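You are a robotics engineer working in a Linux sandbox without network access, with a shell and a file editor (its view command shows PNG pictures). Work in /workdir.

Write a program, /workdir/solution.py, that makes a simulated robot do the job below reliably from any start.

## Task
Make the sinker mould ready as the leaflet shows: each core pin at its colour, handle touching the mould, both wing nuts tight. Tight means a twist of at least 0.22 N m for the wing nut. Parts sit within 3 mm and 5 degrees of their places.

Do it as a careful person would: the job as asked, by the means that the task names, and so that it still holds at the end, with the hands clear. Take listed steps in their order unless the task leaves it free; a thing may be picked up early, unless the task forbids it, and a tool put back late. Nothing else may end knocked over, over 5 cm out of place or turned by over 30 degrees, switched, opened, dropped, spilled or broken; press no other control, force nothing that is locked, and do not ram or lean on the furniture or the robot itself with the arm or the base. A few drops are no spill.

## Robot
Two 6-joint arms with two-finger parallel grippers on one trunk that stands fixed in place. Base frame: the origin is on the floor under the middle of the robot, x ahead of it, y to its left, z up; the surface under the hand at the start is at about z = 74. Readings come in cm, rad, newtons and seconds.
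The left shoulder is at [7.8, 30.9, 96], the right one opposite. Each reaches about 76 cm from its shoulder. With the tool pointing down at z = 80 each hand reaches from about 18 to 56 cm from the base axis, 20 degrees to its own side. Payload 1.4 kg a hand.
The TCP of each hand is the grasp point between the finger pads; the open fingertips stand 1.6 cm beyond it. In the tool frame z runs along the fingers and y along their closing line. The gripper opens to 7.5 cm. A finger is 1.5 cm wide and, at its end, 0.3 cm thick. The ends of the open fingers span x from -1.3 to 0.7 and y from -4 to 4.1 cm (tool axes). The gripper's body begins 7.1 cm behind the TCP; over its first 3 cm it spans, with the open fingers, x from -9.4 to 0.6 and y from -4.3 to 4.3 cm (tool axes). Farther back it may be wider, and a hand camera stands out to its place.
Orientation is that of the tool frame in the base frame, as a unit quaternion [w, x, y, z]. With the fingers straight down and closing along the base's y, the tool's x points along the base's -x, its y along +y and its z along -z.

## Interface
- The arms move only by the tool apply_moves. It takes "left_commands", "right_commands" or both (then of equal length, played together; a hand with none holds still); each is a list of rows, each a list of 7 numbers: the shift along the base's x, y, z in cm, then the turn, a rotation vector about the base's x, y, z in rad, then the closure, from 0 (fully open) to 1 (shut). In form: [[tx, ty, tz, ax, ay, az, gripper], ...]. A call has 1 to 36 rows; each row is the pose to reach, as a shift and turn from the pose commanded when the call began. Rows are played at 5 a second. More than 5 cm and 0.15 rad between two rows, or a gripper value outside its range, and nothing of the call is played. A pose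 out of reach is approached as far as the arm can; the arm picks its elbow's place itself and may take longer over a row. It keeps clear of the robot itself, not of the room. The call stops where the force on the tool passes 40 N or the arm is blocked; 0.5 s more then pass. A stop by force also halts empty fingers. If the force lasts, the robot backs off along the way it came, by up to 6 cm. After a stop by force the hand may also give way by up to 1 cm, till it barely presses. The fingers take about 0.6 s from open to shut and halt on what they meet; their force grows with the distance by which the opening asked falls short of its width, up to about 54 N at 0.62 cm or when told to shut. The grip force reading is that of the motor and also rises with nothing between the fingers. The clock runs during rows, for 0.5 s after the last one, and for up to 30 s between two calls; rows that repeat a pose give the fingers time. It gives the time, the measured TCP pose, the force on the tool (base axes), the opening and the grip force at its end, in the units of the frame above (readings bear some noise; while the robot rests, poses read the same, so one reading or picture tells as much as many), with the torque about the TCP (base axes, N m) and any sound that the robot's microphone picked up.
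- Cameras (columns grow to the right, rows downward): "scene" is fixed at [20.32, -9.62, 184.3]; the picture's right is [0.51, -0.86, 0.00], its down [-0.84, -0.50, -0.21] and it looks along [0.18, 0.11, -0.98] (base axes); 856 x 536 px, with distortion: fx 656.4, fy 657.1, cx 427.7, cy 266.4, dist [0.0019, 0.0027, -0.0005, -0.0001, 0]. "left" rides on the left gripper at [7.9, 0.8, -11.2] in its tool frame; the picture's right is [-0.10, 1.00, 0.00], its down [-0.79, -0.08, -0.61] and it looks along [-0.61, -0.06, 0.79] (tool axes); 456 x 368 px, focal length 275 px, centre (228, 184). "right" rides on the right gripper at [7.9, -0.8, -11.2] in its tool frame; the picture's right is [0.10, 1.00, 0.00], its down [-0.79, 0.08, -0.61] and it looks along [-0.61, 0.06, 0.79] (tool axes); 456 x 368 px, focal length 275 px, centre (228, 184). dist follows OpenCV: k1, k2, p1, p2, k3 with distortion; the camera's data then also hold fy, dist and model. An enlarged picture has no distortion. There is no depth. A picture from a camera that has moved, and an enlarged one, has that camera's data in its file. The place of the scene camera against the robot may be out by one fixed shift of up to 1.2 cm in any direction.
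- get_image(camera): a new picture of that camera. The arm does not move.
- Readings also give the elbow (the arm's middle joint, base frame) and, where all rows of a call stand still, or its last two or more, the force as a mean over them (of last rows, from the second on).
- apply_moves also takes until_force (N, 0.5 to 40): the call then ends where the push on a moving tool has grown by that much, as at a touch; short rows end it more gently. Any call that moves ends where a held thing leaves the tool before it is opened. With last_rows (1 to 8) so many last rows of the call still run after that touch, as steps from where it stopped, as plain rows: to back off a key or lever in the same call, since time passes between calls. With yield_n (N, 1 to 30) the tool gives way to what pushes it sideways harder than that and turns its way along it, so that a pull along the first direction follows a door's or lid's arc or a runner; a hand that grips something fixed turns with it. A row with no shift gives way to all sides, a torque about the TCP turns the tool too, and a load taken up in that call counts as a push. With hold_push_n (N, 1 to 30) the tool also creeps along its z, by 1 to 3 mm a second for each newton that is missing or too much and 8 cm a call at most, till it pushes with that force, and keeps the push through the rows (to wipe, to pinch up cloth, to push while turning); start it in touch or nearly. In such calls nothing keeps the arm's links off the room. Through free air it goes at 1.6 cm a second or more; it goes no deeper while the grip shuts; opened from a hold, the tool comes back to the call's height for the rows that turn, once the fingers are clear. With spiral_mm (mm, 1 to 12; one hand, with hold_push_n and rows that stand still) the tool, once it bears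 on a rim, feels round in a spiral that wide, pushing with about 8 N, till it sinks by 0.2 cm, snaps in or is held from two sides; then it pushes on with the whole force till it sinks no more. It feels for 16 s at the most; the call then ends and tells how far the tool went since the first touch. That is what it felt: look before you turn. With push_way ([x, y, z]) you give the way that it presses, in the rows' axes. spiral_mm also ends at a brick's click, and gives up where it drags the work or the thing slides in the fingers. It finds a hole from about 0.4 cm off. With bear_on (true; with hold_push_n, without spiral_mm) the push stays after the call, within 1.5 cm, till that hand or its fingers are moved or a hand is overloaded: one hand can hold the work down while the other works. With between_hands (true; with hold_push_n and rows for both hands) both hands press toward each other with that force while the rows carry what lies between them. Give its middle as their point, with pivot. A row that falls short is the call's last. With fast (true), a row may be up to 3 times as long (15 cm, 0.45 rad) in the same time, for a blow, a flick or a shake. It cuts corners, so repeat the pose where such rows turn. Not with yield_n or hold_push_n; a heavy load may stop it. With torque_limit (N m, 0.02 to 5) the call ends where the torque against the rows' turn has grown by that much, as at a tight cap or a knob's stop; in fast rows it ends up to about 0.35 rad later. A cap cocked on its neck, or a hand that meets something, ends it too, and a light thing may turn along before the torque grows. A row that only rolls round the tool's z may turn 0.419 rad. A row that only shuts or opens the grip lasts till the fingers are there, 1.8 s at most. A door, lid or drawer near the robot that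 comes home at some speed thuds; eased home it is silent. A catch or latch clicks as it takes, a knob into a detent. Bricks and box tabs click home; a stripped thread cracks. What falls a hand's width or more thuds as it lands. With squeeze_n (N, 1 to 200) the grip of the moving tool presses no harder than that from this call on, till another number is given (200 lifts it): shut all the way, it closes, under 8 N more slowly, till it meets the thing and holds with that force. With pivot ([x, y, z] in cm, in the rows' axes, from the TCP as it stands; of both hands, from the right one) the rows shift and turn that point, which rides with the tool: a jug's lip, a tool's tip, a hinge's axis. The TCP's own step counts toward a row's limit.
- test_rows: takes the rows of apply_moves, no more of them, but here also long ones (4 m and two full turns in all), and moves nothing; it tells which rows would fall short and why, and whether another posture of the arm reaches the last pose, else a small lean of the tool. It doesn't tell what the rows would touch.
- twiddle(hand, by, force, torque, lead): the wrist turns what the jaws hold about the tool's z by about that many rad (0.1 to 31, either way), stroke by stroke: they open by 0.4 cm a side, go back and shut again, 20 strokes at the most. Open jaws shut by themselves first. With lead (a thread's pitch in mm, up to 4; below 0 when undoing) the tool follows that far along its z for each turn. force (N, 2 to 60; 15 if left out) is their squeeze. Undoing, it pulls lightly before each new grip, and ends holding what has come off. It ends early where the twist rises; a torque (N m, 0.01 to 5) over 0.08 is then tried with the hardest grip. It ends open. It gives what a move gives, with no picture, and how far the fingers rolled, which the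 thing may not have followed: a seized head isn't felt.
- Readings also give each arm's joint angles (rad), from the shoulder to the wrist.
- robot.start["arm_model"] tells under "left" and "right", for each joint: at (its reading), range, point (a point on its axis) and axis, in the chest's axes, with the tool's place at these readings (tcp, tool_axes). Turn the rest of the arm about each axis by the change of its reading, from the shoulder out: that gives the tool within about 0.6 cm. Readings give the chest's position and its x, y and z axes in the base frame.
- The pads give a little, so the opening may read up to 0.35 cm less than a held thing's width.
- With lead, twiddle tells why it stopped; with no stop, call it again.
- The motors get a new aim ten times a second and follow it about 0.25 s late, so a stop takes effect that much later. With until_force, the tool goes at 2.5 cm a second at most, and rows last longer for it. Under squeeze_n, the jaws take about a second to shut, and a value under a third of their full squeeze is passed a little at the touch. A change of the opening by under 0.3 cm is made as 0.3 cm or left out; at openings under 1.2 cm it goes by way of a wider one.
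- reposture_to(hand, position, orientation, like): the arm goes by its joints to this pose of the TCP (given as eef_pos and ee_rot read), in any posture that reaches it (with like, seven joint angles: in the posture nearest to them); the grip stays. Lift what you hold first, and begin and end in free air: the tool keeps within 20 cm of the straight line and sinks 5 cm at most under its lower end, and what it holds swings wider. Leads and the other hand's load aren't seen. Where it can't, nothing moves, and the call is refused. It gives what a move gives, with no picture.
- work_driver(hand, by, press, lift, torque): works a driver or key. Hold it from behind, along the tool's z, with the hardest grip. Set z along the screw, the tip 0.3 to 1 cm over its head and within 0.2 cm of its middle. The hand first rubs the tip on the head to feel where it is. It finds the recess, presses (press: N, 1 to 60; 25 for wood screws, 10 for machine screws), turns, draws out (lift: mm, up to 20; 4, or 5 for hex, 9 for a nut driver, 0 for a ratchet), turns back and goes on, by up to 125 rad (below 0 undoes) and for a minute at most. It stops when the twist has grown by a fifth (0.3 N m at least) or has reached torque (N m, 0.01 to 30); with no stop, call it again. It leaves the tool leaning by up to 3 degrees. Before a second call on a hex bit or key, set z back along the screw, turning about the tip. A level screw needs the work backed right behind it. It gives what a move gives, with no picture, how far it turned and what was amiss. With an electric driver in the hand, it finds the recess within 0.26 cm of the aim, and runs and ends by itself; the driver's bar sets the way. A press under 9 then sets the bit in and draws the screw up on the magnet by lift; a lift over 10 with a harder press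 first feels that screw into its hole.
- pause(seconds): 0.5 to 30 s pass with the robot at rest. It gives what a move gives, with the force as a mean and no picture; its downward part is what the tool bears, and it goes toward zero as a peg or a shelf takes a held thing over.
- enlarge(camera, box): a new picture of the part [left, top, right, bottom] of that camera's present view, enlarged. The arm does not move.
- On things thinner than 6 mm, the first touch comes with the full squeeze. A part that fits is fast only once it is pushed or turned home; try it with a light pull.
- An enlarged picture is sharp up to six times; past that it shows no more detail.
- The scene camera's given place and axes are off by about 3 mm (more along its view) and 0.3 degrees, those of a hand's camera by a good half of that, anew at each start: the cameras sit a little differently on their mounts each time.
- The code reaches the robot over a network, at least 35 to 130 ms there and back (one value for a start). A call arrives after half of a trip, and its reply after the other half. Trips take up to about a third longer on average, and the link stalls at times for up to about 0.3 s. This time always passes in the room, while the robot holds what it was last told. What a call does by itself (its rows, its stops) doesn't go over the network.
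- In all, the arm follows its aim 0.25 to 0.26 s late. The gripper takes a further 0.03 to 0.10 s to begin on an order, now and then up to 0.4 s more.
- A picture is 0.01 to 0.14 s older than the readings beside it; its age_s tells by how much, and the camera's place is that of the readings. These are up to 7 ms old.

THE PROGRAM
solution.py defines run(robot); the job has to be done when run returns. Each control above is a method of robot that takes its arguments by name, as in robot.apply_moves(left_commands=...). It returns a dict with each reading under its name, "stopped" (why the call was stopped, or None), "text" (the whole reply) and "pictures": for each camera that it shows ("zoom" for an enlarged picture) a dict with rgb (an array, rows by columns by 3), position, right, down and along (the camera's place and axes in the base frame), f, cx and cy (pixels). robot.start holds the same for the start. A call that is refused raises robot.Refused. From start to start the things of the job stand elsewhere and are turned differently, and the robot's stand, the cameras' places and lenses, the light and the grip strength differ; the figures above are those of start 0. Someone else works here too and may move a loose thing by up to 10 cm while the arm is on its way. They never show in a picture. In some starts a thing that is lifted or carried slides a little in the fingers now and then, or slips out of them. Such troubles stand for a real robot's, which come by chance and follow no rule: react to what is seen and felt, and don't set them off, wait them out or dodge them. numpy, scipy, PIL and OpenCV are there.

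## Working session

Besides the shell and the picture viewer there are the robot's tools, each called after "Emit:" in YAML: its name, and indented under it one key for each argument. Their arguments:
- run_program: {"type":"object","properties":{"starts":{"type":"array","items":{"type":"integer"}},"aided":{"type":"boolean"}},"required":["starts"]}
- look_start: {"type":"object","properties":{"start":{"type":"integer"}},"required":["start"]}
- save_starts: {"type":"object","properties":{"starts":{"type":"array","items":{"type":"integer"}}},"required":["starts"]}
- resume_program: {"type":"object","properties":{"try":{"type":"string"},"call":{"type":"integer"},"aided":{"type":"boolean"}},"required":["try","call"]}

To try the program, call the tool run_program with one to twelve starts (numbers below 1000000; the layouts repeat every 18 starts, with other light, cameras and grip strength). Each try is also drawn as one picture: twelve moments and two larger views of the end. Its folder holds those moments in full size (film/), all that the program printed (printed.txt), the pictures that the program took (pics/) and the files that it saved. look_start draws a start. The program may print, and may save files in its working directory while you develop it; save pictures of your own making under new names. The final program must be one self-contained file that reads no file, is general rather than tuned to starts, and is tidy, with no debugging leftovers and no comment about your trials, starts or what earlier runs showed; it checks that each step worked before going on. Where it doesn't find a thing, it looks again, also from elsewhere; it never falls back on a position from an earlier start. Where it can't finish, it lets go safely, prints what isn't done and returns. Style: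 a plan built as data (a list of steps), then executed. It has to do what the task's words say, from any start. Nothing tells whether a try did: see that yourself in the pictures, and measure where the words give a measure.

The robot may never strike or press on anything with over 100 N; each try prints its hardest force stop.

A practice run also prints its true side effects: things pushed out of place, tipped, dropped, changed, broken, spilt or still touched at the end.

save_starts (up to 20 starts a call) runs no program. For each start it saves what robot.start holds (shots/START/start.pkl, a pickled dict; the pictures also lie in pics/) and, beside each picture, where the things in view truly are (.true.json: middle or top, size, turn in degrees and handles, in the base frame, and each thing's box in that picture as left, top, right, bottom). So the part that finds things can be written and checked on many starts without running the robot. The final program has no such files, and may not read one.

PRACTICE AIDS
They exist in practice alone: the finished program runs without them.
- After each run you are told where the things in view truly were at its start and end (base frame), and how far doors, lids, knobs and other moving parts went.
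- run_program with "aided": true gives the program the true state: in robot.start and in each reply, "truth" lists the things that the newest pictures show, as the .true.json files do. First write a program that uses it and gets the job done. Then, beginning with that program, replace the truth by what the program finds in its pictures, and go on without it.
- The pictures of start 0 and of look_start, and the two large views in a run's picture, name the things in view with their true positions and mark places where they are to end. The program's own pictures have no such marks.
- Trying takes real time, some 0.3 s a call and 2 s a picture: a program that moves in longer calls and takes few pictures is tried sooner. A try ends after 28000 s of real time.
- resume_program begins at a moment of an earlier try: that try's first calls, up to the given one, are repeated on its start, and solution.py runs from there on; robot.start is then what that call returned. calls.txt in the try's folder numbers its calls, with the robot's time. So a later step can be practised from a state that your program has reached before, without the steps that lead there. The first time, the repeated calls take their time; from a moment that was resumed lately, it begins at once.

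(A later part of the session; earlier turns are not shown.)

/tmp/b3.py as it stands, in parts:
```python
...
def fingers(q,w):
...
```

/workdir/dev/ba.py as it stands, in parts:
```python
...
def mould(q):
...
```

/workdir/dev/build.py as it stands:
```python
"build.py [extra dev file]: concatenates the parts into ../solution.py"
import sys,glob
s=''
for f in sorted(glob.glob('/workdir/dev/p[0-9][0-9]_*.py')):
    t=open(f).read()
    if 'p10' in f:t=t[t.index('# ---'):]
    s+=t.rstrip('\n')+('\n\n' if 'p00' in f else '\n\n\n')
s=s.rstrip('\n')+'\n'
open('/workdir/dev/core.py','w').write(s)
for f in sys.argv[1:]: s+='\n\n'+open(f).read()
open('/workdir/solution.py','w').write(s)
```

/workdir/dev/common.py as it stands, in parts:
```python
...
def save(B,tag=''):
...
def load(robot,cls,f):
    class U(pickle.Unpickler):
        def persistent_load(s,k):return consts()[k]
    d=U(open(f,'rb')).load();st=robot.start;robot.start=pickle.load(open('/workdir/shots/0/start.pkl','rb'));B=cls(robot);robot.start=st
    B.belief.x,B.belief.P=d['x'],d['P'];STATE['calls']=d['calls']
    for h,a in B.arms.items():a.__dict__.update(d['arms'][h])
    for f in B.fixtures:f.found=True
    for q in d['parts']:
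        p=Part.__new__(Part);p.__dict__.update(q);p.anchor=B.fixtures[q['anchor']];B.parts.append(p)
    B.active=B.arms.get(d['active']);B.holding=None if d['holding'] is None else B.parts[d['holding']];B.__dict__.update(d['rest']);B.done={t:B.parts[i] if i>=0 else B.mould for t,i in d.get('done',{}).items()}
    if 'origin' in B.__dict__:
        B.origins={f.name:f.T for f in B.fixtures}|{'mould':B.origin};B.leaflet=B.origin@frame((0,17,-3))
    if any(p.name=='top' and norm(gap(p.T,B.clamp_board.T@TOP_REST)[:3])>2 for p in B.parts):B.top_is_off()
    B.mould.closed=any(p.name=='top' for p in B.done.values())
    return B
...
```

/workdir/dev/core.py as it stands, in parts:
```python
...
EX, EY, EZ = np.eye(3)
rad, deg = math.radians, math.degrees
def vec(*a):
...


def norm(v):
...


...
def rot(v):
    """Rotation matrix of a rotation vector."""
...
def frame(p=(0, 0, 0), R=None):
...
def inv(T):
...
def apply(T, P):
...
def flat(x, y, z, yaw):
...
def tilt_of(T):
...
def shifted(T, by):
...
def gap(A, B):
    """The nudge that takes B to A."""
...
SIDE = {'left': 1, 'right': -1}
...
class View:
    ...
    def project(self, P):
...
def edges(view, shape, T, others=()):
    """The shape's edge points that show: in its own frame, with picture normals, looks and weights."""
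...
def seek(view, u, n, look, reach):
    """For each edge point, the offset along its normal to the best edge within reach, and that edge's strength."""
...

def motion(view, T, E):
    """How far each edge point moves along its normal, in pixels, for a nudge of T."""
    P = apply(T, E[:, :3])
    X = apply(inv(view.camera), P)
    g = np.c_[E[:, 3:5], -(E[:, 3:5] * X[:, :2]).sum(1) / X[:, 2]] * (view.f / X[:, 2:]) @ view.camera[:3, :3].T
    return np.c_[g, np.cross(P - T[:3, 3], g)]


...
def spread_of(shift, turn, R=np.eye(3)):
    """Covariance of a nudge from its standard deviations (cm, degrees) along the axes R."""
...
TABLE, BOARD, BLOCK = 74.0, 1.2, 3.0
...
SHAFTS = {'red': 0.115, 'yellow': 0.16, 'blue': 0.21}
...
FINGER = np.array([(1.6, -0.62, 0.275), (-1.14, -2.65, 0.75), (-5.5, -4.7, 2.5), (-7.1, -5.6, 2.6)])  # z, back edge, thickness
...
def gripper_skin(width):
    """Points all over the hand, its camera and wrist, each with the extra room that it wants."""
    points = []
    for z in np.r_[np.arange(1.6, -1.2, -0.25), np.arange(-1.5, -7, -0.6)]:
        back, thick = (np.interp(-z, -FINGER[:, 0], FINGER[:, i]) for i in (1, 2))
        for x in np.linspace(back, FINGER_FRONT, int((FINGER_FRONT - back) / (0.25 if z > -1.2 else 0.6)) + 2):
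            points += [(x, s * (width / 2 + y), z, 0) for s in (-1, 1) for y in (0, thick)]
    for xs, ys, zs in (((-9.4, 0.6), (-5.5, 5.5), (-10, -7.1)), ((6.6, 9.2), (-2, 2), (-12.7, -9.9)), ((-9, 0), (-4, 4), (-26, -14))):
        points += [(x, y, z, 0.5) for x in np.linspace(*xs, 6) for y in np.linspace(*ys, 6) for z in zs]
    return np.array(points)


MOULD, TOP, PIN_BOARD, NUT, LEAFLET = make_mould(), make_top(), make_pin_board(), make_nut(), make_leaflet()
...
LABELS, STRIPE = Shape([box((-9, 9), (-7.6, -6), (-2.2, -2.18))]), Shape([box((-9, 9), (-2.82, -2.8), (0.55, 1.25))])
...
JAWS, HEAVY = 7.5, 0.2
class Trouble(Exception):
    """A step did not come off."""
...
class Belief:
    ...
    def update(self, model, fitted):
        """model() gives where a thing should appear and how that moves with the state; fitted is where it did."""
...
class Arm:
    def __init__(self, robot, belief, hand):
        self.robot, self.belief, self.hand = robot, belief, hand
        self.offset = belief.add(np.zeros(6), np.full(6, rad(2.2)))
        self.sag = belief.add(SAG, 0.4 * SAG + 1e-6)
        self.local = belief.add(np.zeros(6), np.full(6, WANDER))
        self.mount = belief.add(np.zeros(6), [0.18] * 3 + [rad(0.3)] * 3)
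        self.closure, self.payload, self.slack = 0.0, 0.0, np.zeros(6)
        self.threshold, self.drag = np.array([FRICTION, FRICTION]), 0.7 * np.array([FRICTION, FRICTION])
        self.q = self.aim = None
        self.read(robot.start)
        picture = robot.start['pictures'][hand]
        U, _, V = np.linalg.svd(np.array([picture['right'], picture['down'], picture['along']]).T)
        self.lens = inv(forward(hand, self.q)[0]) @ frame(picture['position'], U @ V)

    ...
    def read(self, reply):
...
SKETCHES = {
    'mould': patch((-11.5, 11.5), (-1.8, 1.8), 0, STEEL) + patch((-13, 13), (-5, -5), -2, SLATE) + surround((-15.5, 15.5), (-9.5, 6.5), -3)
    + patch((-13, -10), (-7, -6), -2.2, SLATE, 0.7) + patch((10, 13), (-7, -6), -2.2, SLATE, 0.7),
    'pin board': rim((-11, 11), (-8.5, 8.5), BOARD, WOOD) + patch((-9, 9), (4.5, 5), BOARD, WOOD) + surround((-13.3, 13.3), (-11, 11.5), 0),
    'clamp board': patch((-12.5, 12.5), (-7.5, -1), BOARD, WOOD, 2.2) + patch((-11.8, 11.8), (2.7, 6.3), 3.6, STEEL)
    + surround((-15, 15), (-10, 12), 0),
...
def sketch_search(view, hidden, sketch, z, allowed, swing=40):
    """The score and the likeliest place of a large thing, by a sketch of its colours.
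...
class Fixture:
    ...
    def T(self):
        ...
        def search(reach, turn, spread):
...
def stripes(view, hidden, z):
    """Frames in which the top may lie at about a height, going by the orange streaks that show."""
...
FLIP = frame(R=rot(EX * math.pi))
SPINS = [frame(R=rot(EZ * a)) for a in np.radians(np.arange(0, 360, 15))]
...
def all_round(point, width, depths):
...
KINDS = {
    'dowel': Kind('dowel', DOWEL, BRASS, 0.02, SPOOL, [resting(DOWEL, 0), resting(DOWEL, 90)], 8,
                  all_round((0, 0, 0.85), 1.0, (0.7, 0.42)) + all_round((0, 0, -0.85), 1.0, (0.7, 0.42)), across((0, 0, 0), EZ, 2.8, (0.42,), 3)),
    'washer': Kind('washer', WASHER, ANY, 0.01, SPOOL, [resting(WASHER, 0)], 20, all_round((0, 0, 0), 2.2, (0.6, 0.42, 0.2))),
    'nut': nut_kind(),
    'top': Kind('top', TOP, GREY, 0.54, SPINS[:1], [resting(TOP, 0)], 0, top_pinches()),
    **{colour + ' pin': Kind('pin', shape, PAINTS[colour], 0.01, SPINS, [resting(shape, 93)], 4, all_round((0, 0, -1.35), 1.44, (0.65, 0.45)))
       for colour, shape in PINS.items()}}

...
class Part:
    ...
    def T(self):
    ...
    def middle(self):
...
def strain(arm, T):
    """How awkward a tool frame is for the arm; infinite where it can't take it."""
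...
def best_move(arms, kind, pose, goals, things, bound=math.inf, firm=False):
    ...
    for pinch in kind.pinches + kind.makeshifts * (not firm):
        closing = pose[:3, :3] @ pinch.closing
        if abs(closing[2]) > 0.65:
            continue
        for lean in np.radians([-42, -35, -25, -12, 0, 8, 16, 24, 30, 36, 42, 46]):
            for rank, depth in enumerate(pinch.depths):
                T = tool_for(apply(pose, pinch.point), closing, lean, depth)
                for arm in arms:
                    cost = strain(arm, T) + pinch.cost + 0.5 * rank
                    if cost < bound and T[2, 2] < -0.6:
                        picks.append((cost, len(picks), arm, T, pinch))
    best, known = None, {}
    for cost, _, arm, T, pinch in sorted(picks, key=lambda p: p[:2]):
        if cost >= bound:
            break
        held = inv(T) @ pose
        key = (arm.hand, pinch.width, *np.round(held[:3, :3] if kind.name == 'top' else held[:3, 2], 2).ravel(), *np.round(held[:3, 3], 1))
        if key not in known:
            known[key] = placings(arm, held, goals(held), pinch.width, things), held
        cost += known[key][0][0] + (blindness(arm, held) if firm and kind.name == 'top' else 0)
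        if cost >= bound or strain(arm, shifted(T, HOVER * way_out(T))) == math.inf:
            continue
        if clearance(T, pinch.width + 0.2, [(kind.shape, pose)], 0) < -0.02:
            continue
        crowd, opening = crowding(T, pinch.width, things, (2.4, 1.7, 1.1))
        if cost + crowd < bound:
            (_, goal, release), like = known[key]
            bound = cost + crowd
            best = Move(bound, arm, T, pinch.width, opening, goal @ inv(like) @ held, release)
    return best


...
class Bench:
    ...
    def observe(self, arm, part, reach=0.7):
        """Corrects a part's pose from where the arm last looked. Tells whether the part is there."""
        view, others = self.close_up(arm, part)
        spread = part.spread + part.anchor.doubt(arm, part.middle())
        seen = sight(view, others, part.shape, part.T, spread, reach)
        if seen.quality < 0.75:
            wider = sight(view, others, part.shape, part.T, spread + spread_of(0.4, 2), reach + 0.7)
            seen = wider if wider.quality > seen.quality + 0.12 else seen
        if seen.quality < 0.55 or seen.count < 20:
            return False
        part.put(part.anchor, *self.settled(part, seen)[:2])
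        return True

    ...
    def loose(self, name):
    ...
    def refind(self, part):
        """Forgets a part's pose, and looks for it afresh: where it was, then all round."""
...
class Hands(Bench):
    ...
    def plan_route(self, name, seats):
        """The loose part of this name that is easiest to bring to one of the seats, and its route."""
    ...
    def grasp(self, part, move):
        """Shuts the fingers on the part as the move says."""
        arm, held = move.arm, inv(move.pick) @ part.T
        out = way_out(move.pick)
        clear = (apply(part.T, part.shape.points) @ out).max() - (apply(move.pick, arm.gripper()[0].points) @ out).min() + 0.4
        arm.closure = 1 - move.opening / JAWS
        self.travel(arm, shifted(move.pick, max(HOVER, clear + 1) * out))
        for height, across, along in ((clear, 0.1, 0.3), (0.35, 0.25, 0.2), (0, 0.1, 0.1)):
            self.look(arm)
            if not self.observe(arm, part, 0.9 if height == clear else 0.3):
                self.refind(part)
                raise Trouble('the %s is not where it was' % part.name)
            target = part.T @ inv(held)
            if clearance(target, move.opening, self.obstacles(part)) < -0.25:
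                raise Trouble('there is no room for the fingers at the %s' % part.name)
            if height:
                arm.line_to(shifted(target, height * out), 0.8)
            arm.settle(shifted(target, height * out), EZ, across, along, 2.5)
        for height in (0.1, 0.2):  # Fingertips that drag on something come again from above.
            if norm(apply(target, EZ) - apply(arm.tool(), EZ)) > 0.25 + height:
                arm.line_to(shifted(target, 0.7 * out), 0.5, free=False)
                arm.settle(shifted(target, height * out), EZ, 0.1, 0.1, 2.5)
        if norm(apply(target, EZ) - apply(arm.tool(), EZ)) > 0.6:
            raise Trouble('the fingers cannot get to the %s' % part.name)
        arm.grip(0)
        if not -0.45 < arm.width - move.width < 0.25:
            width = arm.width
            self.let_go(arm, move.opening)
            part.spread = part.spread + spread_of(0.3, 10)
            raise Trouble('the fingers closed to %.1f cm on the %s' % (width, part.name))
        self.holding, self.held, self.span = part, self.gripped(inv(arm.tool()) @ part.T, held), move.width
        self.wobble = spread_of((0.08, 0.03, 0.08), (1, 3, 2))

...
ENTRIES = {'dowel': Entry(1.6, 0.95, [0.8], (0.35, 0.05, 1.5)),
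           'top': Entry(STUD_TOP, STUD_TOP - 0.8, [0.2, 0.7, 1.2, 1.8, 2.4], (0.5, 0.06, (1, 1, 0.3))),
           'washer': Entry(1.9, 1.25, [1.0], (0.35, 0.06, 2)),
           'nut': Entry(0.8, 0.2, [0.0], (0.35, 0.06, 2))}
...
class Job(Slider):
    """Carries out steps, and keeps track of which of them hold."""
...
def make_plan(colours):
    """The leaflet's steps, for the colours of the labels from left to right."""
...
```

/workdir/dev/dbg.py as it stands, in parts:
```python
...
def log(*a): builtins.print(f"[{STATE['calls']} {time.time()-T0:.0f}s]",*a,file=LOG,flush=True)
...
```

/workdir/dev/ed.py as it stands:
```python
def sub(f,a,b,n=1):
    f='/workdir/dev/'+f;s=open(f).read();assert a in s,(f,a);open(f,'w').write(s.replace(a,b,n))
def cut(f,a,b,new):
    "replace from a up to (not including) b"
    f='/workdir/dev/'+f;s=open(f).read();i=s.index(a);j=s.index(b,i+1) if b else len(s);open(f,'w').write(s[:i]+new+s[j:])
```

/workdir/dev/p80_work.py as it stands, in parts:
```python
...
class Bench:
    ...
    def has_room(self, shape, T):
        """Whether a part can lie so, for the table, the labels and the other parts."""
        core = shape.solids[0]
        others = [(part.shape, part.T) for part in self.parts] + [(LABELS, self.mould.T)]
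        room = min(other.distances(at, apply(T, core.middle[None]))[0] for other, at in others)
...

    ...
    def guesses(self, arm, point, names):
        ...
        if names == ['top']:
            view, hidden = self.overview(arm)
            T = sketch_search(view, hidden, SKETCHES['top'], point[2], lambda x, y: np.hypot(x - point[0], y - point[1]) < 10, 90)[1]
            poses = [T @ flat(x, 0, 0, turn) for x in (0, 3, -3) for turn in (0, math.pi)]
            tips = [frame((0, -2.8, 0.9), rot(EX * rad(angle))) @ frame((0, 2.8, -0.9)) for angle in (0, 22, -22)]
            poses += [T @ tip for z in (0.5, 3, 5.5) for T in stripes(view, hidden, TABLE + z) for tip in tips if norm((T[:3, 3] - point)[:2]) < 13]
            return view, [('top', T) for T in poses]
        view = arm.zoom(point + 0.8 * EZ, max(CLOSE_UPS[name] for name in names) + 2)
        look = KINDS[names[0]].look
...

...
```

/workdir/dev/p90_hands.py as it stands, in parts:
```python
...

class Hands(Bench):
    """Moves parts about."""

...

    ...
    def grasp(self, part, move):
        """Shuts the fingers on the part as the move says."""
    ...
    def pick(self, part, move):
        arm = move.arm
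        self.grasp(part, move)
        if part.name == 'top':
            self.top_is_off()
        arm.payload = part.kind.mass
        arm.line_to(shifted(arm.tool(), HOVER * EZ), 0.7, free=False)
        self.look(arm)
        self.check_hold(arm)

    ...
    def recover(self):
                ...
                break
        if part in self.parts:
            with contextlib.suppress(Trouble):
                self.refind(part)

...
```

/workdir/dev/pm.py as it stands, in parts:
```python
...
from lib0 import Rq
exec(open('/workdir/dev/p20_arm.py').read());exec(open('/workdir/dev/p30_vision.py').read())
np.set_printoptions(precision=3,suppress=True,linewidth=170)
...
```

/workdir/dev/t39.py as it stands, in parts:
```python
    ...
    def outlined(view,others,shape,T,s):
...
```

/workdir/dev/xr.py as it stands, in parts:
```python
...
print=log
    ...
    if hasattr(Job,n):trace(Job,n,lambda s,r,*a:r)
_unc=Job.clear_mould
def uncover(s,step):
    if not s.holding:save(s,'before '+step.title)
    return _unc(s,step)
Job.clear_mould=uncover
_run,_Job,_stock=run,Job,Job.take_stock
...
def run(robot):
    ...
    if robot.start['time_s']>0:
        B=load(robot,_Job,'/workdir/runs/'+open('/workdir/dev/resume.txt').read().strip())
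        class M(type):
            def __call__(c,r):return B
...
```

```bash
cd /workdir/dev; cp core.py core_old.py; cat > e.py <<'E'
from ed import *
sub('p40_shapes.py',"""    for xs, ys, zs in (((-9.4, 0.6), (-5.5, 5.5)""","""    for x in np.linspace(-2.65, -9.4, 12):  # The brackets that carry the fingers.
        z = np.interp(x, (-9.4, -4.8, -2.65), (-4.9, -3.2, -1.14))
        points += [(x, s * (width / 2 + y), z, 0.1) for s in (-1, 1) for y in (0, np.interp(-z, -FINGER[:, 0], FINGER[:, 2]))]
    for xs, ys, zs in (((-9.4, 0.6), (-5.5, 5.5)""")
sub('p70_parts.py',"""4, all_round((0, 0, -1.35), 1.44, (0.65, 0.45)))
""","""4, all_round((0, 0, -1.35), 1.44, (0.65, 0.45)),
                             [pinch._replace(cost=3) for pinch in all_round((0, 0, 1.2), 2 * SHAFTS[colour], (0.45,))])
""")
sub('p70_parts.py',"things, (2.4, 1.7, 1.1))","things, (2.4, 1.7, 1.1, 0.7))")
sub('p70_parts.py',"""                    cost = strain(arm, T) + pinch.cost + 0.5 * rank
""","""                    cost = strain(arm, T) + pinch.cost + 0.5 * rank
                    cost += 5 * sum(norm(way[:3]) < 2 and norm(way[3:]) < 0.15 for way in (gap(T, failed) for failed in arm.failed))
""")
sub('p50_cell.py',"""        self.q = self.aim = None
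""","""        self.q = self.aim = None
        self.failed = []  # Tool frames at which a grasp did not come off.
""")
sub('p90_hands.py',"""        arm.closure = 1 - move.opening / JAWS
""","""        arm.closure = 1 - move.opening / JAWS
        arm.failed.append(move.pick)
""")
sub('p90_hands.py',"""        self.holding, self.held, self.span = part""","""        arm.failed.pop()
        self.holding, self.held, self.span = part""")
sub('p90_hands.py',"""            part.spread = part.spread + spread_of(0.3, 10)
""","""            self.refind(part)
""")
sub('p30_vision.py',"""def motion(view, T, E):""","""def outlined(view, shape, T, others):
    \"\"\"The share of the shape's edge points that lie on an edge of any look, as those of a shiny thing may.\"\"\"
    E = edges(view, shape, T, others)
    offset, strength = seek(view, view.project(apply(T, E[:, :3])), E[:, 3:5], 0 * E[:, 5:10], 3)
    return np.mean((abs(offset) < 1.5) & (strength > 4))


def motion(view, T, E):""")
sub('p80_work.py',"""        if seen.quality < 0.55 or seen.count < 20:
""","""        if seen.count < 20 or (seen.quality < 0.55 and outlined(view, part.shape, seen.T, others) < 0.65):
""")
E
./r e.py; python build.py xr.py; cat > t36.py <<'E'
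"routes for all loose parts at checkpoints: t36.py core run..."
import sys,time,builtins,re,glob,os,tempfile,pickle,__main__ as M
os.chdir(tempfile.mkdtemp());exec(open('/workdir/dev/'+sys.argv[1]).read());exec(open('/workdir/dev/common.py').read())
class Fake:
    start=None
def show(run,call,names):
    B=load(Fake(),Job,f'/workdir/runs/{run}/ck{call}.pkl');B.plan=make_plan(B.colours)
    for name in names:
        for p in B.loose(name):
          for step in [s for s in B.plan if s.part==name and s.title not in B.done and s.method is not Job.tighten][:2]:
            rises=ENTRIES[name].releases if name in ENTRIES else [0.];alike=SPINS if name=='nut' else KINDS[name].alike
            seats=[(B.mould.T@shifted(step.seat,r*EZ)@t,r-rises[0]) for r in rises for t in alike]
            B.loose=lambda n:[p];t=time.time()
            try:
                _,r=B.plan_route(name,seats);m=r.move;G=m.goal@inv(p.T)@m.pick;sg=lambda T:deg(tilt_of(T@FLIP))*(1 if T[2,0]<0 else -1)
                out=f'{r.cost:.1f} {m.arm.hand[0]} w{m.width:.1f} o{m.opening:.1f} lean{sg(m.pick):.0f}>{sg(G):.0f} {"stop" if r.stop is not None else ""}'
            except Trouble:out='none'
            del B.loose
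            builtins.print(run,call,name,p.middle().round(1),round(deg(tilt_of(p.T))),step.title[:5],'|',out,flush=True)
for run in sys.argv[2:]:
    if ',' in run:run,call,name=run.split(',');show(run,int(call),[name]);continue
    L=open(f'/workdir/runs/{run}/log.txt').read()
    for title,names in(('left dowel in',['dowel']),(r'\w+ pin in groove 1',['red pin','blue pin','yellow pin']),('top on',['top']),('left washer',['washer']),('left nut on',['nut'])):
        show(run,int(re.search(r'\[(\d+) \d+s\] CHECKPOINT before '+title,L)[1]),names)
E
time ./r t36.py core.py '048_start147,632,blue pin' '048_start149,469,red pin' 048_start148,301,dowel 048_start151,279,dowel
```

```text
048_start147 632 blue pin [38.9 16.2 74.7] 90 blue  | 10.6 l w0.4 o2.8 lean8>9 stop
048_start149 469 red pin [42.8 13.5 74.7] 91 red p | 2.9 l w1.4 o2.1 lean16>17 
048_start148 301 dowel [32.   0.5 74.6] 90 right | 10.4 l w1.0 o3.4 lean42>-40 stop
048_start151 279 dowel [56.3 13.  74.5] 90 right | 10.0 l w1.0 o3.4 lean46>-36 stop
real	0m25.829s
user	0m25.718s
sys	0m0.075s
```

```bash
cd /workdir/dev; cat p92_nuts.py p93_slide.py; (for c in core_old.py core.py; do ./r t36.py $c 043_start10{0,1,2,3,4,5,6,7,8,9} 043_start11{0,1} 045_start11{2,3,4,5,6,7} > /tmp/routes_$c.txt 2>&1 & done; wait) > /dev/null 2>&1 &
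```

```text
# ---------------------------------------------------------------- screwing the wing nuts

NOTCH, PITCH = rad(6), 0.125
TWIST = 0.45


def nut_grip(at, heading, lean, tips):
    """The tool frame that holds an upright nut by its hub or across the tips of its wings."""
    return tool_for(at + (1.27 if tips else 0.7) * EZ, rot(EZ * heading)[:, 1], lean, 0.6 if tips else 0.42)


Stroke = namedtuple('Stroke', 'notches quarters lean')


class Wrench:
    """The strokes that an arm can make round a stud. A stroke begins with the hand so many quarter turns from the wings."""

    def __init__(self, arm, at, things):
        self.arm, self.sweeps = arm, {}
        for lean in np.radians([0, 8, 15, 22, 28, 34, 40, 46]):
            grips = [nut_grip(at, k * NOTCH, lean, False) for k in range(60)]
            free = [strain(arm, T) < 3 + 4 * lean and clearance(T, 2.0, things) > 0.05 for T in grips]
            self.sweeps[lean] = [next(n for n in range(61) if n == 60 or not free[k - n]) - 1 for k in range(60)]

    def best(self, wings, enough=30):
        """The stroke from a heading of the wings that goes far enough, with an easy lean and by the hub if it can."""
        k = round(wings / NOTCH)
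        strokes = [Stroke(sweeps[(k + 15 * quarters) % 60], quarters, lean) for lean, sweeps in self.sweeps.items() for quarters in range(4)]
        return max(strokes, key=lambda s: min(s.notches, enough) - 4 * abs(s.lean - rad(15)) - 2 * (s.quarters % 2))

    def worth(self):
        """The least number of notches to a stroke."""
        return min(self.best(k * NOTCH).notches for k in range(30))


class Fitter(Hands):
    """Screws nuts down."""

    def read_nut(self, arm, nut):
        """Measures the height and the heading of a nut on its stud. Tells whether it is there."""
        view, others = self.close_up(arm, nut)
        spread = spread_of((0.02, 0.02, 0.12), (0.7, 0.7, 8)) + self.mould.doubt(arm, nut.middle())
        seen = sight(view, others, NUT, nut.T, spread, 0.3)
        if seen.quality < 0.8:
            tries = [sight(view, others, NUT, nut.T @ spin, spread + spread_of((0, 0, 0.25), 0), 0.4) for spin in SPINS[:12]]
            seen = max(tries, key=lambda s: s.quality * s.count)
        if seen.quality < 0.55:
            return False
        nut.put(self.mould, flat(*nut.T[:2, 3], (seen.T[2, 3] + nut.T[2, 3]) / 2, yaw_of(seen.T)), seen.spread)
        return True

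    def take_hold(self, wrench, nut, enough):
        """Grips the nut, and gives the angle through which it can be turned from there."""
        arm, lift = wrench.arm, 0.0
        for _ in range(6):
            wings = yaw_of(nut.T)
            stroke = wrench.best(wings, enough)
            tips = stroke.quarters % 2
            width, heading = TIPS if tips else HUB, wings + stroke.quarters * math.pi / 2
            arm.closure = 1 - (width + 2.7) / JAWS
            self.travel(arm, shifted(nut_grip(nut.T[:3, 3], heading, stroke.lean, tips), 2.2 * EZ))
            self.look(arm, (nut.middle(), 9))
            if not self.read_nut(arm, nut):
                raise Trouble('the nut is not on its stud')
            if abs(wrap(yaw_of(nut.T) - wings, math.pi)) > rad(6 if tips else 22):
                continue
            target = nut_grip(nut.T[:3, 3] + lift * EZ, heading, stroke.lean, tips)
            arm.line_to(shifted(target, 0.1 * EZ), 0.6)
            arm.settle(target, (0, 0, 1), 0.16, 0.14, 3)
            arm.grip(0)
            if -0.4 < arm.width - width < 0.2:
                return stroke.notches * NOTCH
            lift += 0.15 if arm.width > width else -0.15
            self.let_go(arm, width + 2.7)
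        raise Trouble('the nut could not be gripped')

    def turn_nut(self, arm, nut, angle, pace):
        """Turns the gripped nut on by an angle. Tells whether the twist rose to its limit before that."""
        start, axis, n = arm.tool(), frame(nut.T[:3, 3]), int(angle / pace) + 1
        turns = [flat(0, 0, -PITCH * a / (2 * math.pi), -a) for a in np.linspace(0, angle, n + 1)[1:]]
        try:
            arm.follow([arm.joints_for(axis @ turn @ inv(axis) @ start) for turn in turns], free=False, torque_limit=TWIST)
            limited = False
        except Stopped as stop:
            if 'torque' not in str(stop):
                raise
            limited = True
        done = max(0.0, angle + wrap(yaw_of(start @ inv(arm.tool())) - angle) - limited * rad(25))
        nut.put(self.mould, nut.T @ flat(0, 0, -PITCH * done / (2 * math.pi), -done), nut.spread)
        return limited

    def screw_down(self, nut, seat):
        """Turns a nut that is on its stud, stroke by stroke, till it is on its seat and twice stands up to the full twist."""
        wrench = max((Wrench(arm, seat[:3, 3], self.obstacles(nut)) for arm in self.arms.values()), key=Wrench.worth)
        if wrench.worth() < 4:
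            raise Trouble('neither arm can reach round the nut')
        arm, limited, total = wrench.arm, 0, 0.0
        while total < 2 * math.pi * 1.5 / PITCH:
            angle = self.take_hold(wrench, nut, 12 if limited else 30)
            height, wings = nut.T[2, 3] - seat[2, 3], yaw_of(nut.T)
            limited = limited + 1 if self.turn_nut(arm, nut, angle, 0.12 if height > 0.1 else 0.07) else 0
            self.let_go(arm, arm.width + 2.8)
            total += max(angle, 1.0)
            if limited > 1:
                self.look(arm, (nut.middle(), 9))
                if self.read_nut(arm, nut) and abs(wrap(wings - yaw_of(nut.T), math.pi)) < rad(12):
                    if height > 0.25:
                        raise Trouble('the nut is stuck above its seat')
                    return
        raise Trouble('the nut does not get tight')
# ---------------------------------------------------------------- sliding the fixtures

HANDY = 46.0  # How far ahead of the robot the mould is easy to work on.
HANDLES = {'mould': [stud + (STUD_TOP - 0.7) * EZ for stud in STUDS.values()], 'clamp board': WASHER_PEGS[1:]}
FRONTS = {'mould': [vec(x, -2.8, -1.0) for x in (-11.4, 11.4)], 'clamp board': [vec(x, -8.5, 0.6) for x in (-10, 10)]}
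FOOTING = 12.0  # The radius at which the table's friction holds a fixture against turning.


class Slider(Fitter):
    """Slides a fixture over the table, one end at a time."""

    def lanes(self, fixture, most):
        """For each thing on the table, how far, up to so much, the fixture can come toward the robot without nearing it."""
        low, high = fixture.shape.points.min(0), fixture.shape.points.max(0)
        rim = np.array([(x, low[1] + y, low[2] + 0.5) for x in np.linspace(low[0] - 1, high[0] + 1, 21) for y in (0, 4, 8)])
        lanes = {}
        for thing in (thing for thing in (*self.fixtures, *self.parts) if thing is not fixture):
            rooms = [thing.shape.distances(thing.T, apply(fixture.T, rim - way * EY)).min() for way in np.arange(0, most + 1)]
            lanes[thing] = min([most] + [way - 1 for way, room in enumerate(rooms) if room < min(1.0, rooms[0] - 0.1)])
        return lanes

    def stance(self, point, depth, way, width, leans):
        """The arm and the tool frame that best bring the fingertips to a point, and along a way from there."""
        frames = [tool_for(point, spin[:3, 1], rad(lean), depth) for spin in SPINS for lean in leans]
        options = [(max(strain(arm, shifted(T, by)) for by in (0 * way, way, 2 * EZ)), arm, T) for arm in self.arms.values() for T in frames]
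        for cost, arm, T in sorted(options, key=lambda option: option[0]):
            if cost < math.inf and clearance(T, width, self.obstacles()) > 0.2:
                return arm, T
        raise Trouble('neither arm can get at it')

    def approach(self, arm, fixture, T, width):
        """Brings the tool to a frame at the fixture from above."""
        pose, arm.closure = inv(fixture.T) @ T, 1 - width / JAWS
        self.travel(arm, shifted(T, 4.5 * EZ))
        if fixture not in self.look(arm):
            raise Trouble('it is not where it was')
        arm.line_to(shifted(fixture.T @ pose, 0.2 * EZ), 0.7)
        arm.settle(fixture.T @ pose, (0, 0, 1), 0.25, 0.18, 3)

    def pull(self, fixture, handle, way):
        """Takes a stud or a peg between the fingers and draws it along."""
        arm, T = self.stance(apply(fixture.T, handle), 0.6, way, 4.4, range(0, 51, 5))
        self.approach(arm, fixture, T, 4.4)
        arm.grip(0)
        if not 0.4 < arm.width < 2.5:
            raise Trouble('the fingers missed their hold')
        self.drag(arm, fixture, handle, way, 0.0)
        self.let_go(arm, 4.4)

    def shove(self, fixture, front, way):
        """Pushes a point of the front along with the shut fingers, leaning so that their sloping edge stands upright."""
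        ahead, point = fixture.T[:3, 1], apply(fixture.T, front)
        arm, T = self.stance(point - 1.6 * ahead, 0.3, way + ahead, 0, (35, 40))
        self.approach(arm, fixture, T, 0)
        self.drag(arm, fixture, front, way, ahead @ (apply(fixture.T, front) - apply(arm.tool(), (FINGER[0, 1], 0, FINGER[0, 0]))))
        arm.line_to(shifted(arm.tool(), -ahead), 0.5, free=False)
        arm.line_to(shifted(arm.tool(), 5 * EZ), 0.8, free=False)
        arm.resync()

    def drag(self, arm, fixture, point, way, play):
        """Moves the hand that bears on a point of the fixture after so much play, and reckons how the fixture follows."""
        start, lever = shifted(arm.tool(), play * unit(way)), fixture.T[:3, :3] @ (point * (1, 1, 0))
        with contextlib.suppress(Stopped):
            arm.haul(way + play * unit(way))
        moved = gap(arm.tool(), start)[:3] * (1, 1, 0)
        turn = np.cross(lever, moved) / (FOOTING ** 2 + lever @ lever)
        fixture.forget(nudge(fixture.T, np.r_[moved + lever - rot(turn) @ lever, turn]), vec(0.8, 0.8, rad(4)))

    def slide_to(self, fixture, goal, method):
        """Pulls or shoves a fixture till it is about level with a goal frame. Tells whether it is."""
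        for part in self.parts:
            if part.anchor is fixture and not part.home and not self.rides_on(part, fixture):
                part.put(self.pin_board, part.T, part.spread)
        points, way = (HANDLES[fixture.name], -goal[:3, 1]) if method == self.pull else (FRONTS[fixture.name], goal[:3, 1])
        least, idle = math.inf, 0
        while idle < 3:
            left = [way @ (apply(goal, point) - apply(fixture.T, point)) for point in points]
            if max(left) < 1.2:
                return True
            least, idle = min(least, sum(left)), idle + (sum(left) > least - 0.7)
            try:
                method(fixture, points[np.argmax(left)], way * min(max(left), max(left) - min(left) + 6))
            except Trouble as trouble:
                print('sliding the %s: %s' % (fixture.name, trouble))
                self.recover()
            self.check_fixtures([fixture])
        return False

    def rides_on(self, part, fixture):
        under = part.middle() * (1, 1, 0) + (TABLE + 0.5) * EZ
        return fixture.shape.distances(fixture.T, under[None])[0] < 0
```

```bash
cd /workdir/dev; sleep 5; cat > e.py <<'E'
from ed import *
sub('p90_hands.py',"""                self.refind(part)
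                raise Trouble('the %s is not where it was' % part.name)""","""                raise Astray('the %s is not where it was' % part.name)""")
sub('p90_hands.py',"""            self.refind(part)
            raise Trouble('the fingers closed to""","""            raise Astray('the fingers closed to""")
sub('p90_hands.py',"""        self.grasp(part, move)
        if part.name == 'top':""","""        try:
            self.grasp(part, move)
        except Astray:
            self.refind(part)
            raise
        if part.name == 'top':""")
sub('p90_hands.py',"""class Hands(Bench):""","""class Astray(Trouble):
    \"\"\"A part does not lie as it was thought to.\"\"\"


class Hands(Bench):""")
sub('p90_hands.py',"        if part in self.parts:\n","        if part in self.parts and not part.home:\n")
E
./r e.py; sed -n '/def grasp/,/def gripped/p' p90_hands.py; W=230 N=60 ./L 048_start154 735 990 '> pick|  fix|  sight|< miss|< align'
```

```text
    def grasp(self, part, move):
        """Shuts the fingers on the part as the move says."""
        arm, held = move.arm, inv(move.pick) @ part.T
        out = way_out(move.pick)
        clear = (apply(part.T, part.shape.points) @ out).max() - (apply(move.pick, arm.gripper()[0].points) @ out).min() + 0.4
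        arm.closure = 1 - move.opening / JAWS
        arm.failed.append(move.pick)
        self.travel(arm, shifted(move.pick, max(HOVER, clear + 1) * out))
        for height, across, along in ((clear, 0.1, 0.3), (0.35, 0.25, 0.2), (0, 0.1, 0.1)):
            self.look(arm)
            if not self.observe(arm, part, 0.9 if height == clear else 0.3):
                raise Astray('the %s is not where it was' % part.name)
            target = part.T @ inv(held)
            if clearance(target, move.opening, self.obstacles(part)) < -0.25:
                raise Trouble('there is no room for the fingers at the %s' % part.name)
            if height:
                arm.line_to(shifted(target, height * out), 0.8)
            arm.settle(shifted(target, height * out), EZ, across, along, 2.5)
        for height in (0.1, 0.2):  # Fingertips that drag on something come again from above.
            if norm(apply(target, EZ) - apply(arm.tool(), EZ)) > 0.25 + height:
                arm.line_to(shifted(target, 0.7 * out), 0.5, free=False)
                arm.settle(shifted(target, height * out), EZ, 0.1, 0.1, 2.5)
        if norm(apply(target, EZ) - apply(arm.tool(), EZ)) > 0.6:
            raise Trouble('the fingers cannot get to the %s' % part.name)
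        arm.grip(0)
        if not -0.45 < arm.width - move.width < 0.25:
            width = arm.width
            self.let_go(arm, move.opening)
            raise Astray('the fingers closed to %.1f cm on the %s' % (width, part.name))
        arm.failed.pop()
        self.holding, self.held, self.span = part, self.gripped(inv(arm.tool()) @ part.T, held), move.width
        self.wobble = spread_of((0.08, 0.03, 0.08), (1, 3, 2))

    def pick(self, part, move):
        arm = move.arm
        try:
            self.grasp(part, move)
        except Astray:
            self.refind(part)
            raise
        if part.name == 'top':
            self.top_is_off()
        arm.payload = part.kind.mass
        arm.line_to(shifted(arm.tool(), HOVER * EZ), 0.7, free=False)
        self.look(arm)
        self.check_hold(arm)

    @staticmethod
    def gripped(before, planned):
[735 839s] DROPPED top 0.55 [ 49.84 -18.88  85.35] [13.67  4.    8.35]
[735 839s] CHECKPOINT dropped
[735 839s] top on the mould: the held thing left the tool
[743 862s] recognise [ 49.93 -19.17  84.5 ] -> ('top', array([ 51.89, -17.89,  76.23]), 7, -102) cpu 13.2
[743 862s] < refind None cpu 13
[743 862s] < recover None cpu 13
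[743 862s] CHECKPOINT before top on the mould
[766 876s] < mend False 
[766 876s] < mend False 
[766 876s] < mend False 
[766 876s] < mend False 
[766 876s] < mend False 
[772 887s] recognise [41.85 -9.38 77.  ] -> None cpu 3.0
[782 898s] recognise [33.42 -6.31 73.95] -> ('blue pin', array([34.29, -7.11, 74.68]), 88, 50) cpu 2.9
[782 898s] < refind None cpu 6
[792 905s] < mend False 
[792 905s] < mend False 
[792 905s] < mend False 
[792 905s] < mend False 
[792 905s] < mend False 
[798 912s] recognise [ 41.75 -12.38  77.  ] -> ('yellow pin', array([ 36.96, -11.87,  75.13]), 75, 103) cpu 2.4
[798 912s] < refind None 
[798 912s] top on the mould: not as it should be: blue pin in groove 5; yellow pin in groove 6
[802 914s] < recover None 
[802 914s] CHECKPOINT before blue pin in groove 5
[822 932s] UNSETTLED grasp [-0.05 -0.04 -0.17] (0.1, 0.1)
[826 936s] < pick w 1.38 held [-1.08  0.01  1.42] vs plan [ 0.08  0.01  0.15 -0.   -0.    0.01] 
[838 948s] < set_down ['blue pin [34.3 -7.1 74.7] tilt 88 yaw 50', 'yellow pin [28.3  2.7 74.8] tilt 94 yaw 105'] 
[838 948s] < move_aside True cpu 4
[838 949s] < plan_route blue pin [34.3 -7.1 74.7] tilt 88 yaw 50 right cost 1.7 lean 1 w 1.4 open 3.8 rel 2.8 goal lean 0 goal lean 2 stop None 
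[854 960s] < pick w 1.38 held [-1.34  0.03  1.01] vs plan [ 0.01  0.03 -0.08 -0.    0.    0.  ] 
[867 971s] UNSETTLED align [ 0.02 -0.    0.02] (0.05, 0.16)
[891 989s] CHECKPOINT before yellow pin in groove 6
[891 989s] < plan_route yellow pin [28.3  2.7 74.8] tilt 94 yaw 105 right cost 0.8 lean 0 w 1.4 open 3.8 rel 2.8 goal lean 0 goal lean 4 stop None 
[906 997s] < pick w 1.38 held [-1.4   0.03  1.16] vs plan [-0.06  0.03 -0.09 -0.   -0.01 -0.01] 
[965 1039s] < check_fixtures [46.32 -5.06] -92.1 [([44.7, -5.0, 77.1], -92.0)] 
[965 1039s] CHECKPOINT before top on the mould
[980 1072s] X plan_route Trouble('neither arm can bring the top to its place')
[980 1072s] top on the mould: neither arm can bring the top to its place
[984 1080s] < recover None 
[984 1080s] CHECKPOINT before top on the mould
```

```bash
cd /workdir/dev; W=230 N=60 ./L 048_start152 733 1090 '> pick|  fix|  sight|< miss|< align'; ./r pc.py 048_start152 3 741 o743 765 o769 775 790 805 815 830; cp /tmp/m.png /tmp/m1.png;  ./r pc.py 048_start154 3 741 o743 760 790 970 978
```

```text
[733 817s] DROPPED top 0.55 [37.69  2.67 85.4 ] [ 2.68 -7.98  8.4 ]
[733 817s] CHECKPOINT dropped
[733 817s] top on the mould: the held thing left the tool
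[741 830s] recognise [37.67  2.62 84.33] -> None cpu 5.7
[749 852s] recognise [38.15  2.21 74.68] -> None cpu 5.9
[753 868s] recognise [38.18 -1.74 74.68] -> None cpu 5.9
[765 893s] recognise [38.18 -1.75 74.68] -> None cpu 5.5
[769 904s] recognise [46.82  4.46 76.93] -> ('top', array([45.76,  4.96, 76.38]), 1, -93) cpu 6.1
[769 904s] < refind None cpu 39
[769 904s] < recover None cpu 39
[769 904s] CHECKPOINT before top on the mould
[781 950s] < plan_route top [45.8  5.  76.4] tilt 1 yaw -93 right cost 16.5 lean 38 w 5.8 open 7.5 rel 7.2 goal lean 0 goal lean 38 stop None cpu 26
[802 972s] < pick w 5.74 held [ 0.58 -0.14  1.91] vs plan [-0.07  0.03  0.12  0.01 -0.05 -0.01] 
[803 974s]   ! apply_moves stopped in row 8 (right hand): the held thing left the tool; the commanded pose is now the measured one
[803 974s] top on the mould: stopped in row 8 (right hand): the held thing left the tool; the commanded pose is now the measured one
[811 985s] recognise [46.28  5.74 85.92] -> ('top', array([45.78,  4.79, 76.33]), 0, -93) cpu 6.1
[811 985s] < refind None cpu 6
[811 985s] < recover None cpu 6
[831 1023s] < locate False cpu 16
[847 1054s] < locate False cpu 16
[865 1088s] < locate False cpu 16
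[883 1120s] < locate False cpu 17
[883 1120s] SURPRISE slice(48, 51, None) [2.   2.   0.14]
[883 1120s] X check_fixtures Trouble('the mould could not be found')
[883 1120s] top on the mould: the mould could not be found
[887 1123s] < recover None 
[887 1123s] CHECKPOINT before top on the mould
[920 1175s] < plan_route top [45.8  4.5 76.3] tilt 0 yaw -93 right cost 16.5 lean 38 w 5.8 open 7.5 rel 7.2 goal lean 0 goal lean 38 stop None cpu 25
[928 1194s] recognise [45.81  4.53 76.33] -> ('top', array([45.43,  1.14, 76.59]), 1, 87) cpu 6.4
[928 1194s] < refind None cpu 6
[928 1194s] X pick Trouble('the top is not where it was')
[928 1194s] top on the mould: the top is not where it was
[932 1196s] < recover None 
[952 1236s] < locate False cpu 15
[968 1263s] < locate False cpu 15
[986 1293s] < locate False cpu 17
[1004 1323s] < locate False cpu 16
[1004 1323s] SURPRISE slice(48, 51, None) [2.   2.   0.14]
[1004 1323s] X check_fixtures Trouble('the mould could not be found')
[1004 1323s] top on the mould: the mould could not be found
[1008 1325s] < recover None 
[1008 1325s] CHECKPOINT before top on the mould
[1055 1359s] recognise [41.14  0.31 77.  ] -> ('blue pin', array([41.26,  0.24, 76.93]), 91, 87) cpu 3.3
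[1055 1359s] < refind None cpu 3
[1059 1361s] < recover None 
[1060 1362s] < regrip blue pin True [([-7.55, -1.29, 0.0], 0, 0), ([4.46, -1.17, 0.0], 0, 0)] cpu 5
[1060 1362s] < mend True cpu 5
[1074 1390s] X plan_route Trouble('neither arm can bring the top to its place')
[1074 1390s] top on the mould: neither arm can bring the top to its place
[1078 1394s] < recover None 
[1078 1394s] CHECKPOINT before top on the mould
[1087 1403s] recognise [41.26  0.24 76.93] -> ('blue pin', array([41.22,  0.35, 76.9 ]), 91, 87) cpu 3.3
[1087 1403s] < refind None cpu 3
[1087 1403s] X pick Trouble('the blue pin is not where it was')
[1087 1403s] X move_aside Trouble('the blue pin is not where it was')
[1087 1403s] top on the mould: the blue pin is not where it was
```

View /tmp/m1.png

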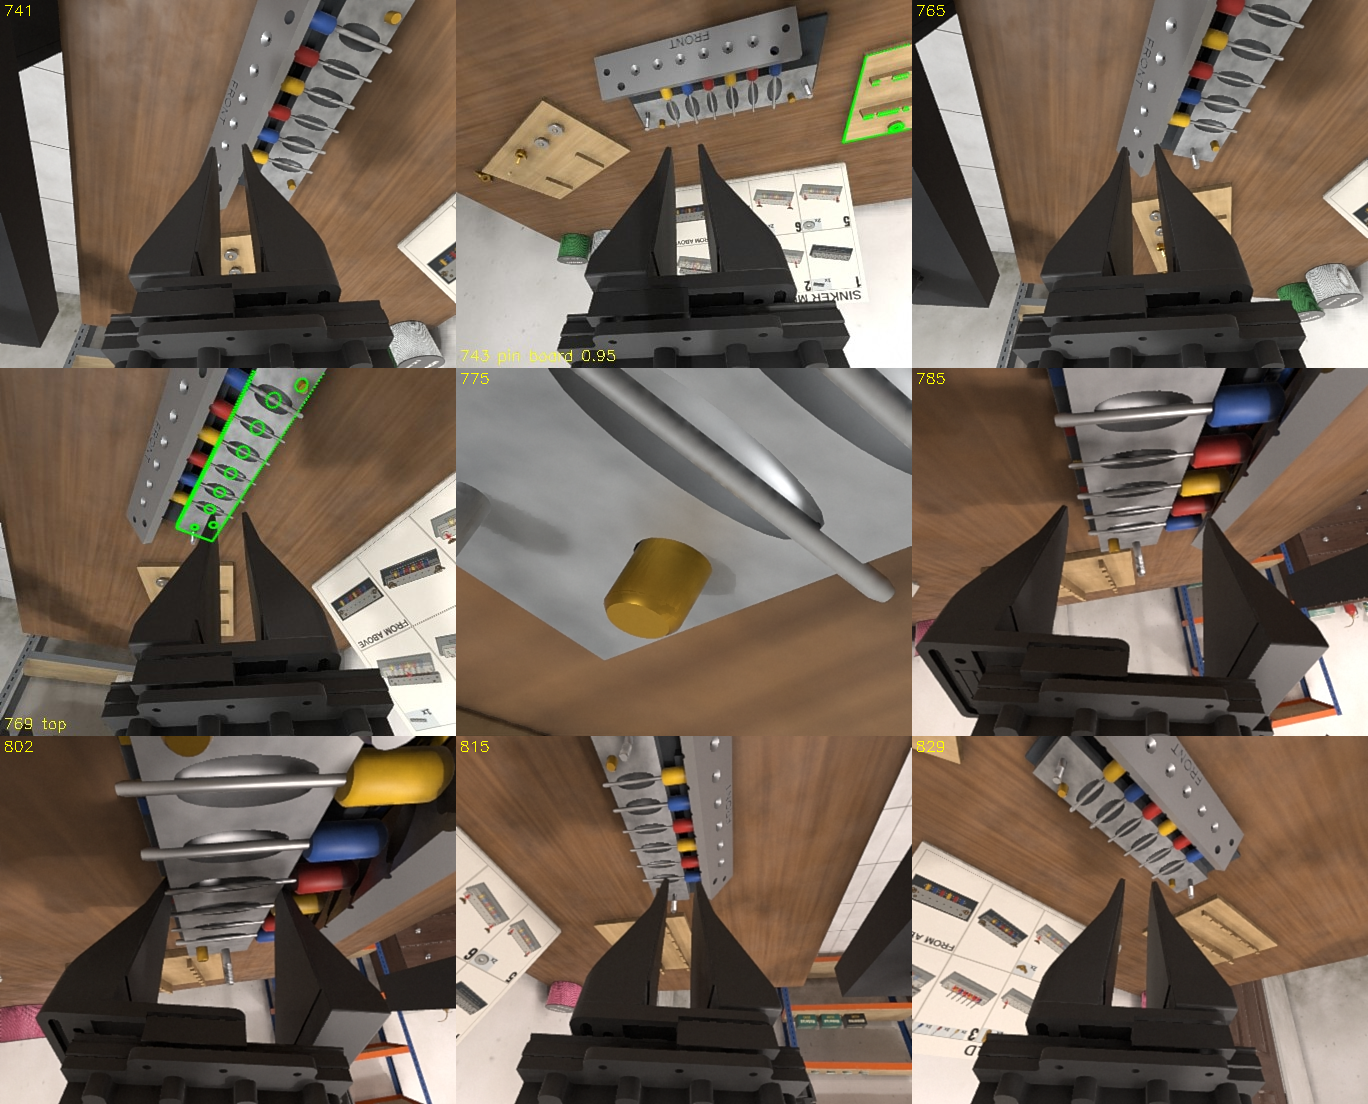

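View /tmp/m.png

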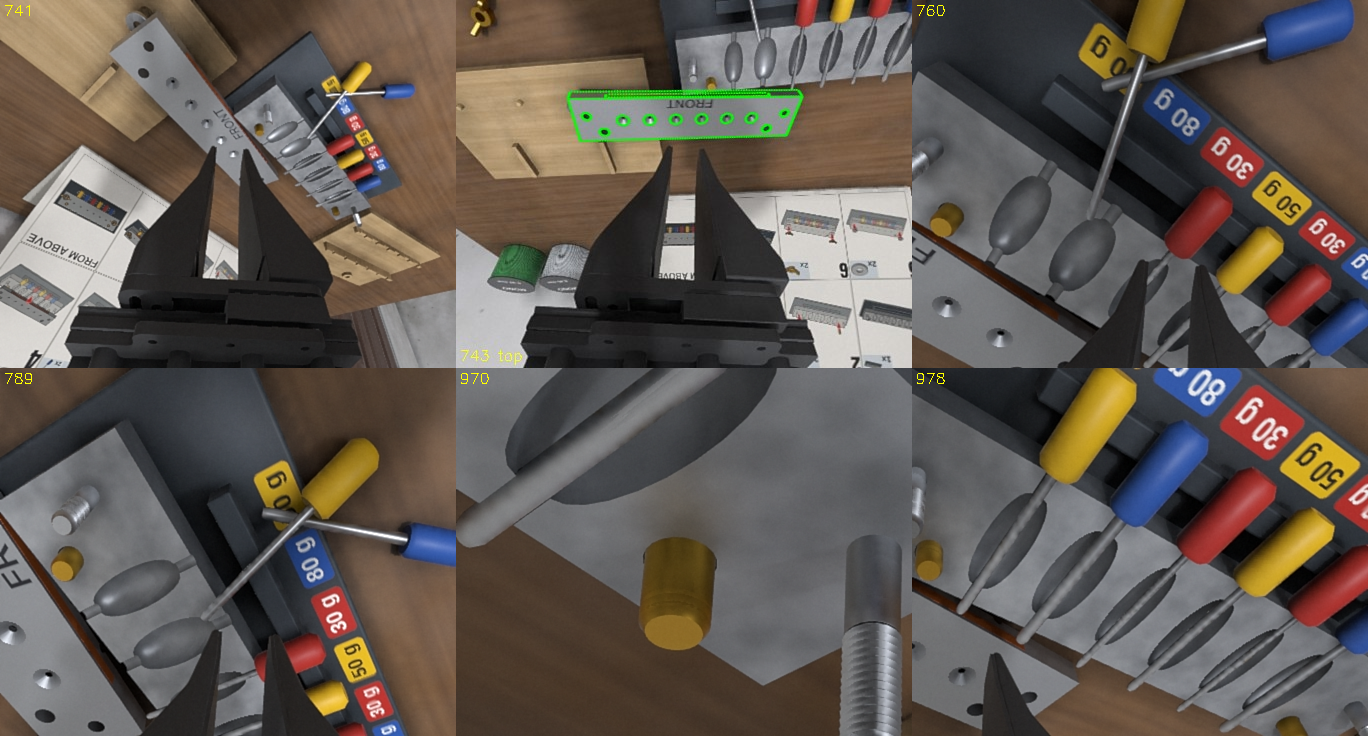

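```bash
cd /workdir/dev; cat > e.py <<'E'
from ed import *
sub('p80_work.py','''"""Whether a part can lie so, for the table, the labels and the other parts."""''','''"""Whether a part can lie so, for the table, the other parts and what of the mould may pass for it."""''')
sub('p80_work.py',"[(part.shape, part.T) for part in self.parts] + [(LABELS, self.mould.T)]","[(part.shape, part.T) for part in self.parts] + [(MOULD if shape is TOP else LABELS, self.mould.T)]")
cut('p80_work.py',"            T = sketch_search(view, hidden, SKETCHES['top'], point[2]","            return view, [('top', T) for T in poses]","""            T = sketch_search(view, hidden, SKETCHES['top'], point[2], lambda x, y: np.hypot(x - point[0], y - point[1]) < 10, 90)[1]
            tips = [frame((0, -2.8, 0.9), rot(EX * rad(angle))) @ frame((0, 2.8, -0.9)) for angle in (0, 22, -22)]
            poses = [T @ flat(x, 0, 0, turn) @ tip for x in (0, 3, -3) for turn in (0, math.pi) for tip in tips[:2]]
            poses += [T @ tip for z in (0.5, 3, 5.5) for T in stripes(view, hidden, TABLE + z) for tip in tips if norm((T[:3, 3] - point)[:2]) < 13]
""")
E
./r e.py; sleep 420; wc -l /tmp/routes_*
```

```text
  450 /tmp/routes_core.py.txt
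  450 /tmp/routes_core_old.py.txt
  900 total
```

```bash
cd /workdir/dev; paste -d'|' /tmp/routes_core_old.py.txt <(cut -d'|' -f2 /tmp/routes_core.py.txt) | awk -F'|' '$2!=$3 || $3~/none/' | cut -c1-170; ./r pc.py 048_start152 1 o743 >/dev/null
```

```text
043_start107 721 nut [ 37.9 -39.8  74.8] 89 right | 10.3 r w4.1 o6.5 lean30>-31 stop| 10.2 r w4.1 o6.5 lean30>-31 stop
043_start107 721 nut [ 38.5 -27.   74.5] 2 left  | 8.2 r w0.3 o2.7 lean-1>2 stop| 5.6 r w1.7 o2.4 lean36>38 
043_start107 721 nut [ 38.5 -27.   74.5] 2 right | 8.0 r w0.3 o2.7 lean-1>2 stop| 4.7 r w1.7 o2.4 lean36>38 
043_start108 745 nut [ 36.3 -38.5  74.8] 90 right | 11.5 r w4.1 o6.5 lean36>-26 stop| 11.4 r w4.1 o6.5 lean36>-26 stop
```

```bash
cd /workdir/dev; cat > e.py <<'E'
from ed import *
sub('xr.py',"""        B=load(robot,_Job,'/workdir/runs/'+open('/workdir/dev/resume.txt').read().strip())
""","""        C=open('/workdir/dev/resume.txt').read().split()
        def fit_(c):
            R=pickle.load(open('/workdir/runs/'+c.split('/')[0]+'/rec.pkl','rb'))[int(c.split('/ck')[1].split('.')[0])-1][2]
            return sum(norm(vec(*R[h+'_eef_pos'])-robot.start[h+'_eef_pos']) for h in SIDE)
        c=min(C,key=fit_);B=load(robot,_Job,'/workdir/runs/'+c.split(':')[0]);END[0]=STATE['calls']+int((c+':9999').split(':')[1])
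""")
sub('xr.py',"""    if not s.holding:save(s,'before '+step.title)
""","""    if not s.holding:save(s,'before '+step.title)
    if STATE['calls']>END[0]:raise RuntimeError('enough')
""")
sub('xr.py',"_unc=Job.clear_mould","END=[1e9];_unc=Job.clear_mould")
sub('common.py',"    for h,a in B.arms.items():a.__dict__.update(d['arms'][h])","    for h,a in B.arms.items():a.__dict__.update(d['arms'][h]);a.failed=getattr(a,'failed',[])")
E
./r e.py; python build.py xr.py xi.py; cat > resume.txt <<'E'
048_start147/ck632.pkl:60
048_start149/ck469.pkl:30
048_start148/ck301.pkl:100
048_start151/ck258.pkl:100
048_start152/ck733.pkl:140
E
```

```text
(no output)
```

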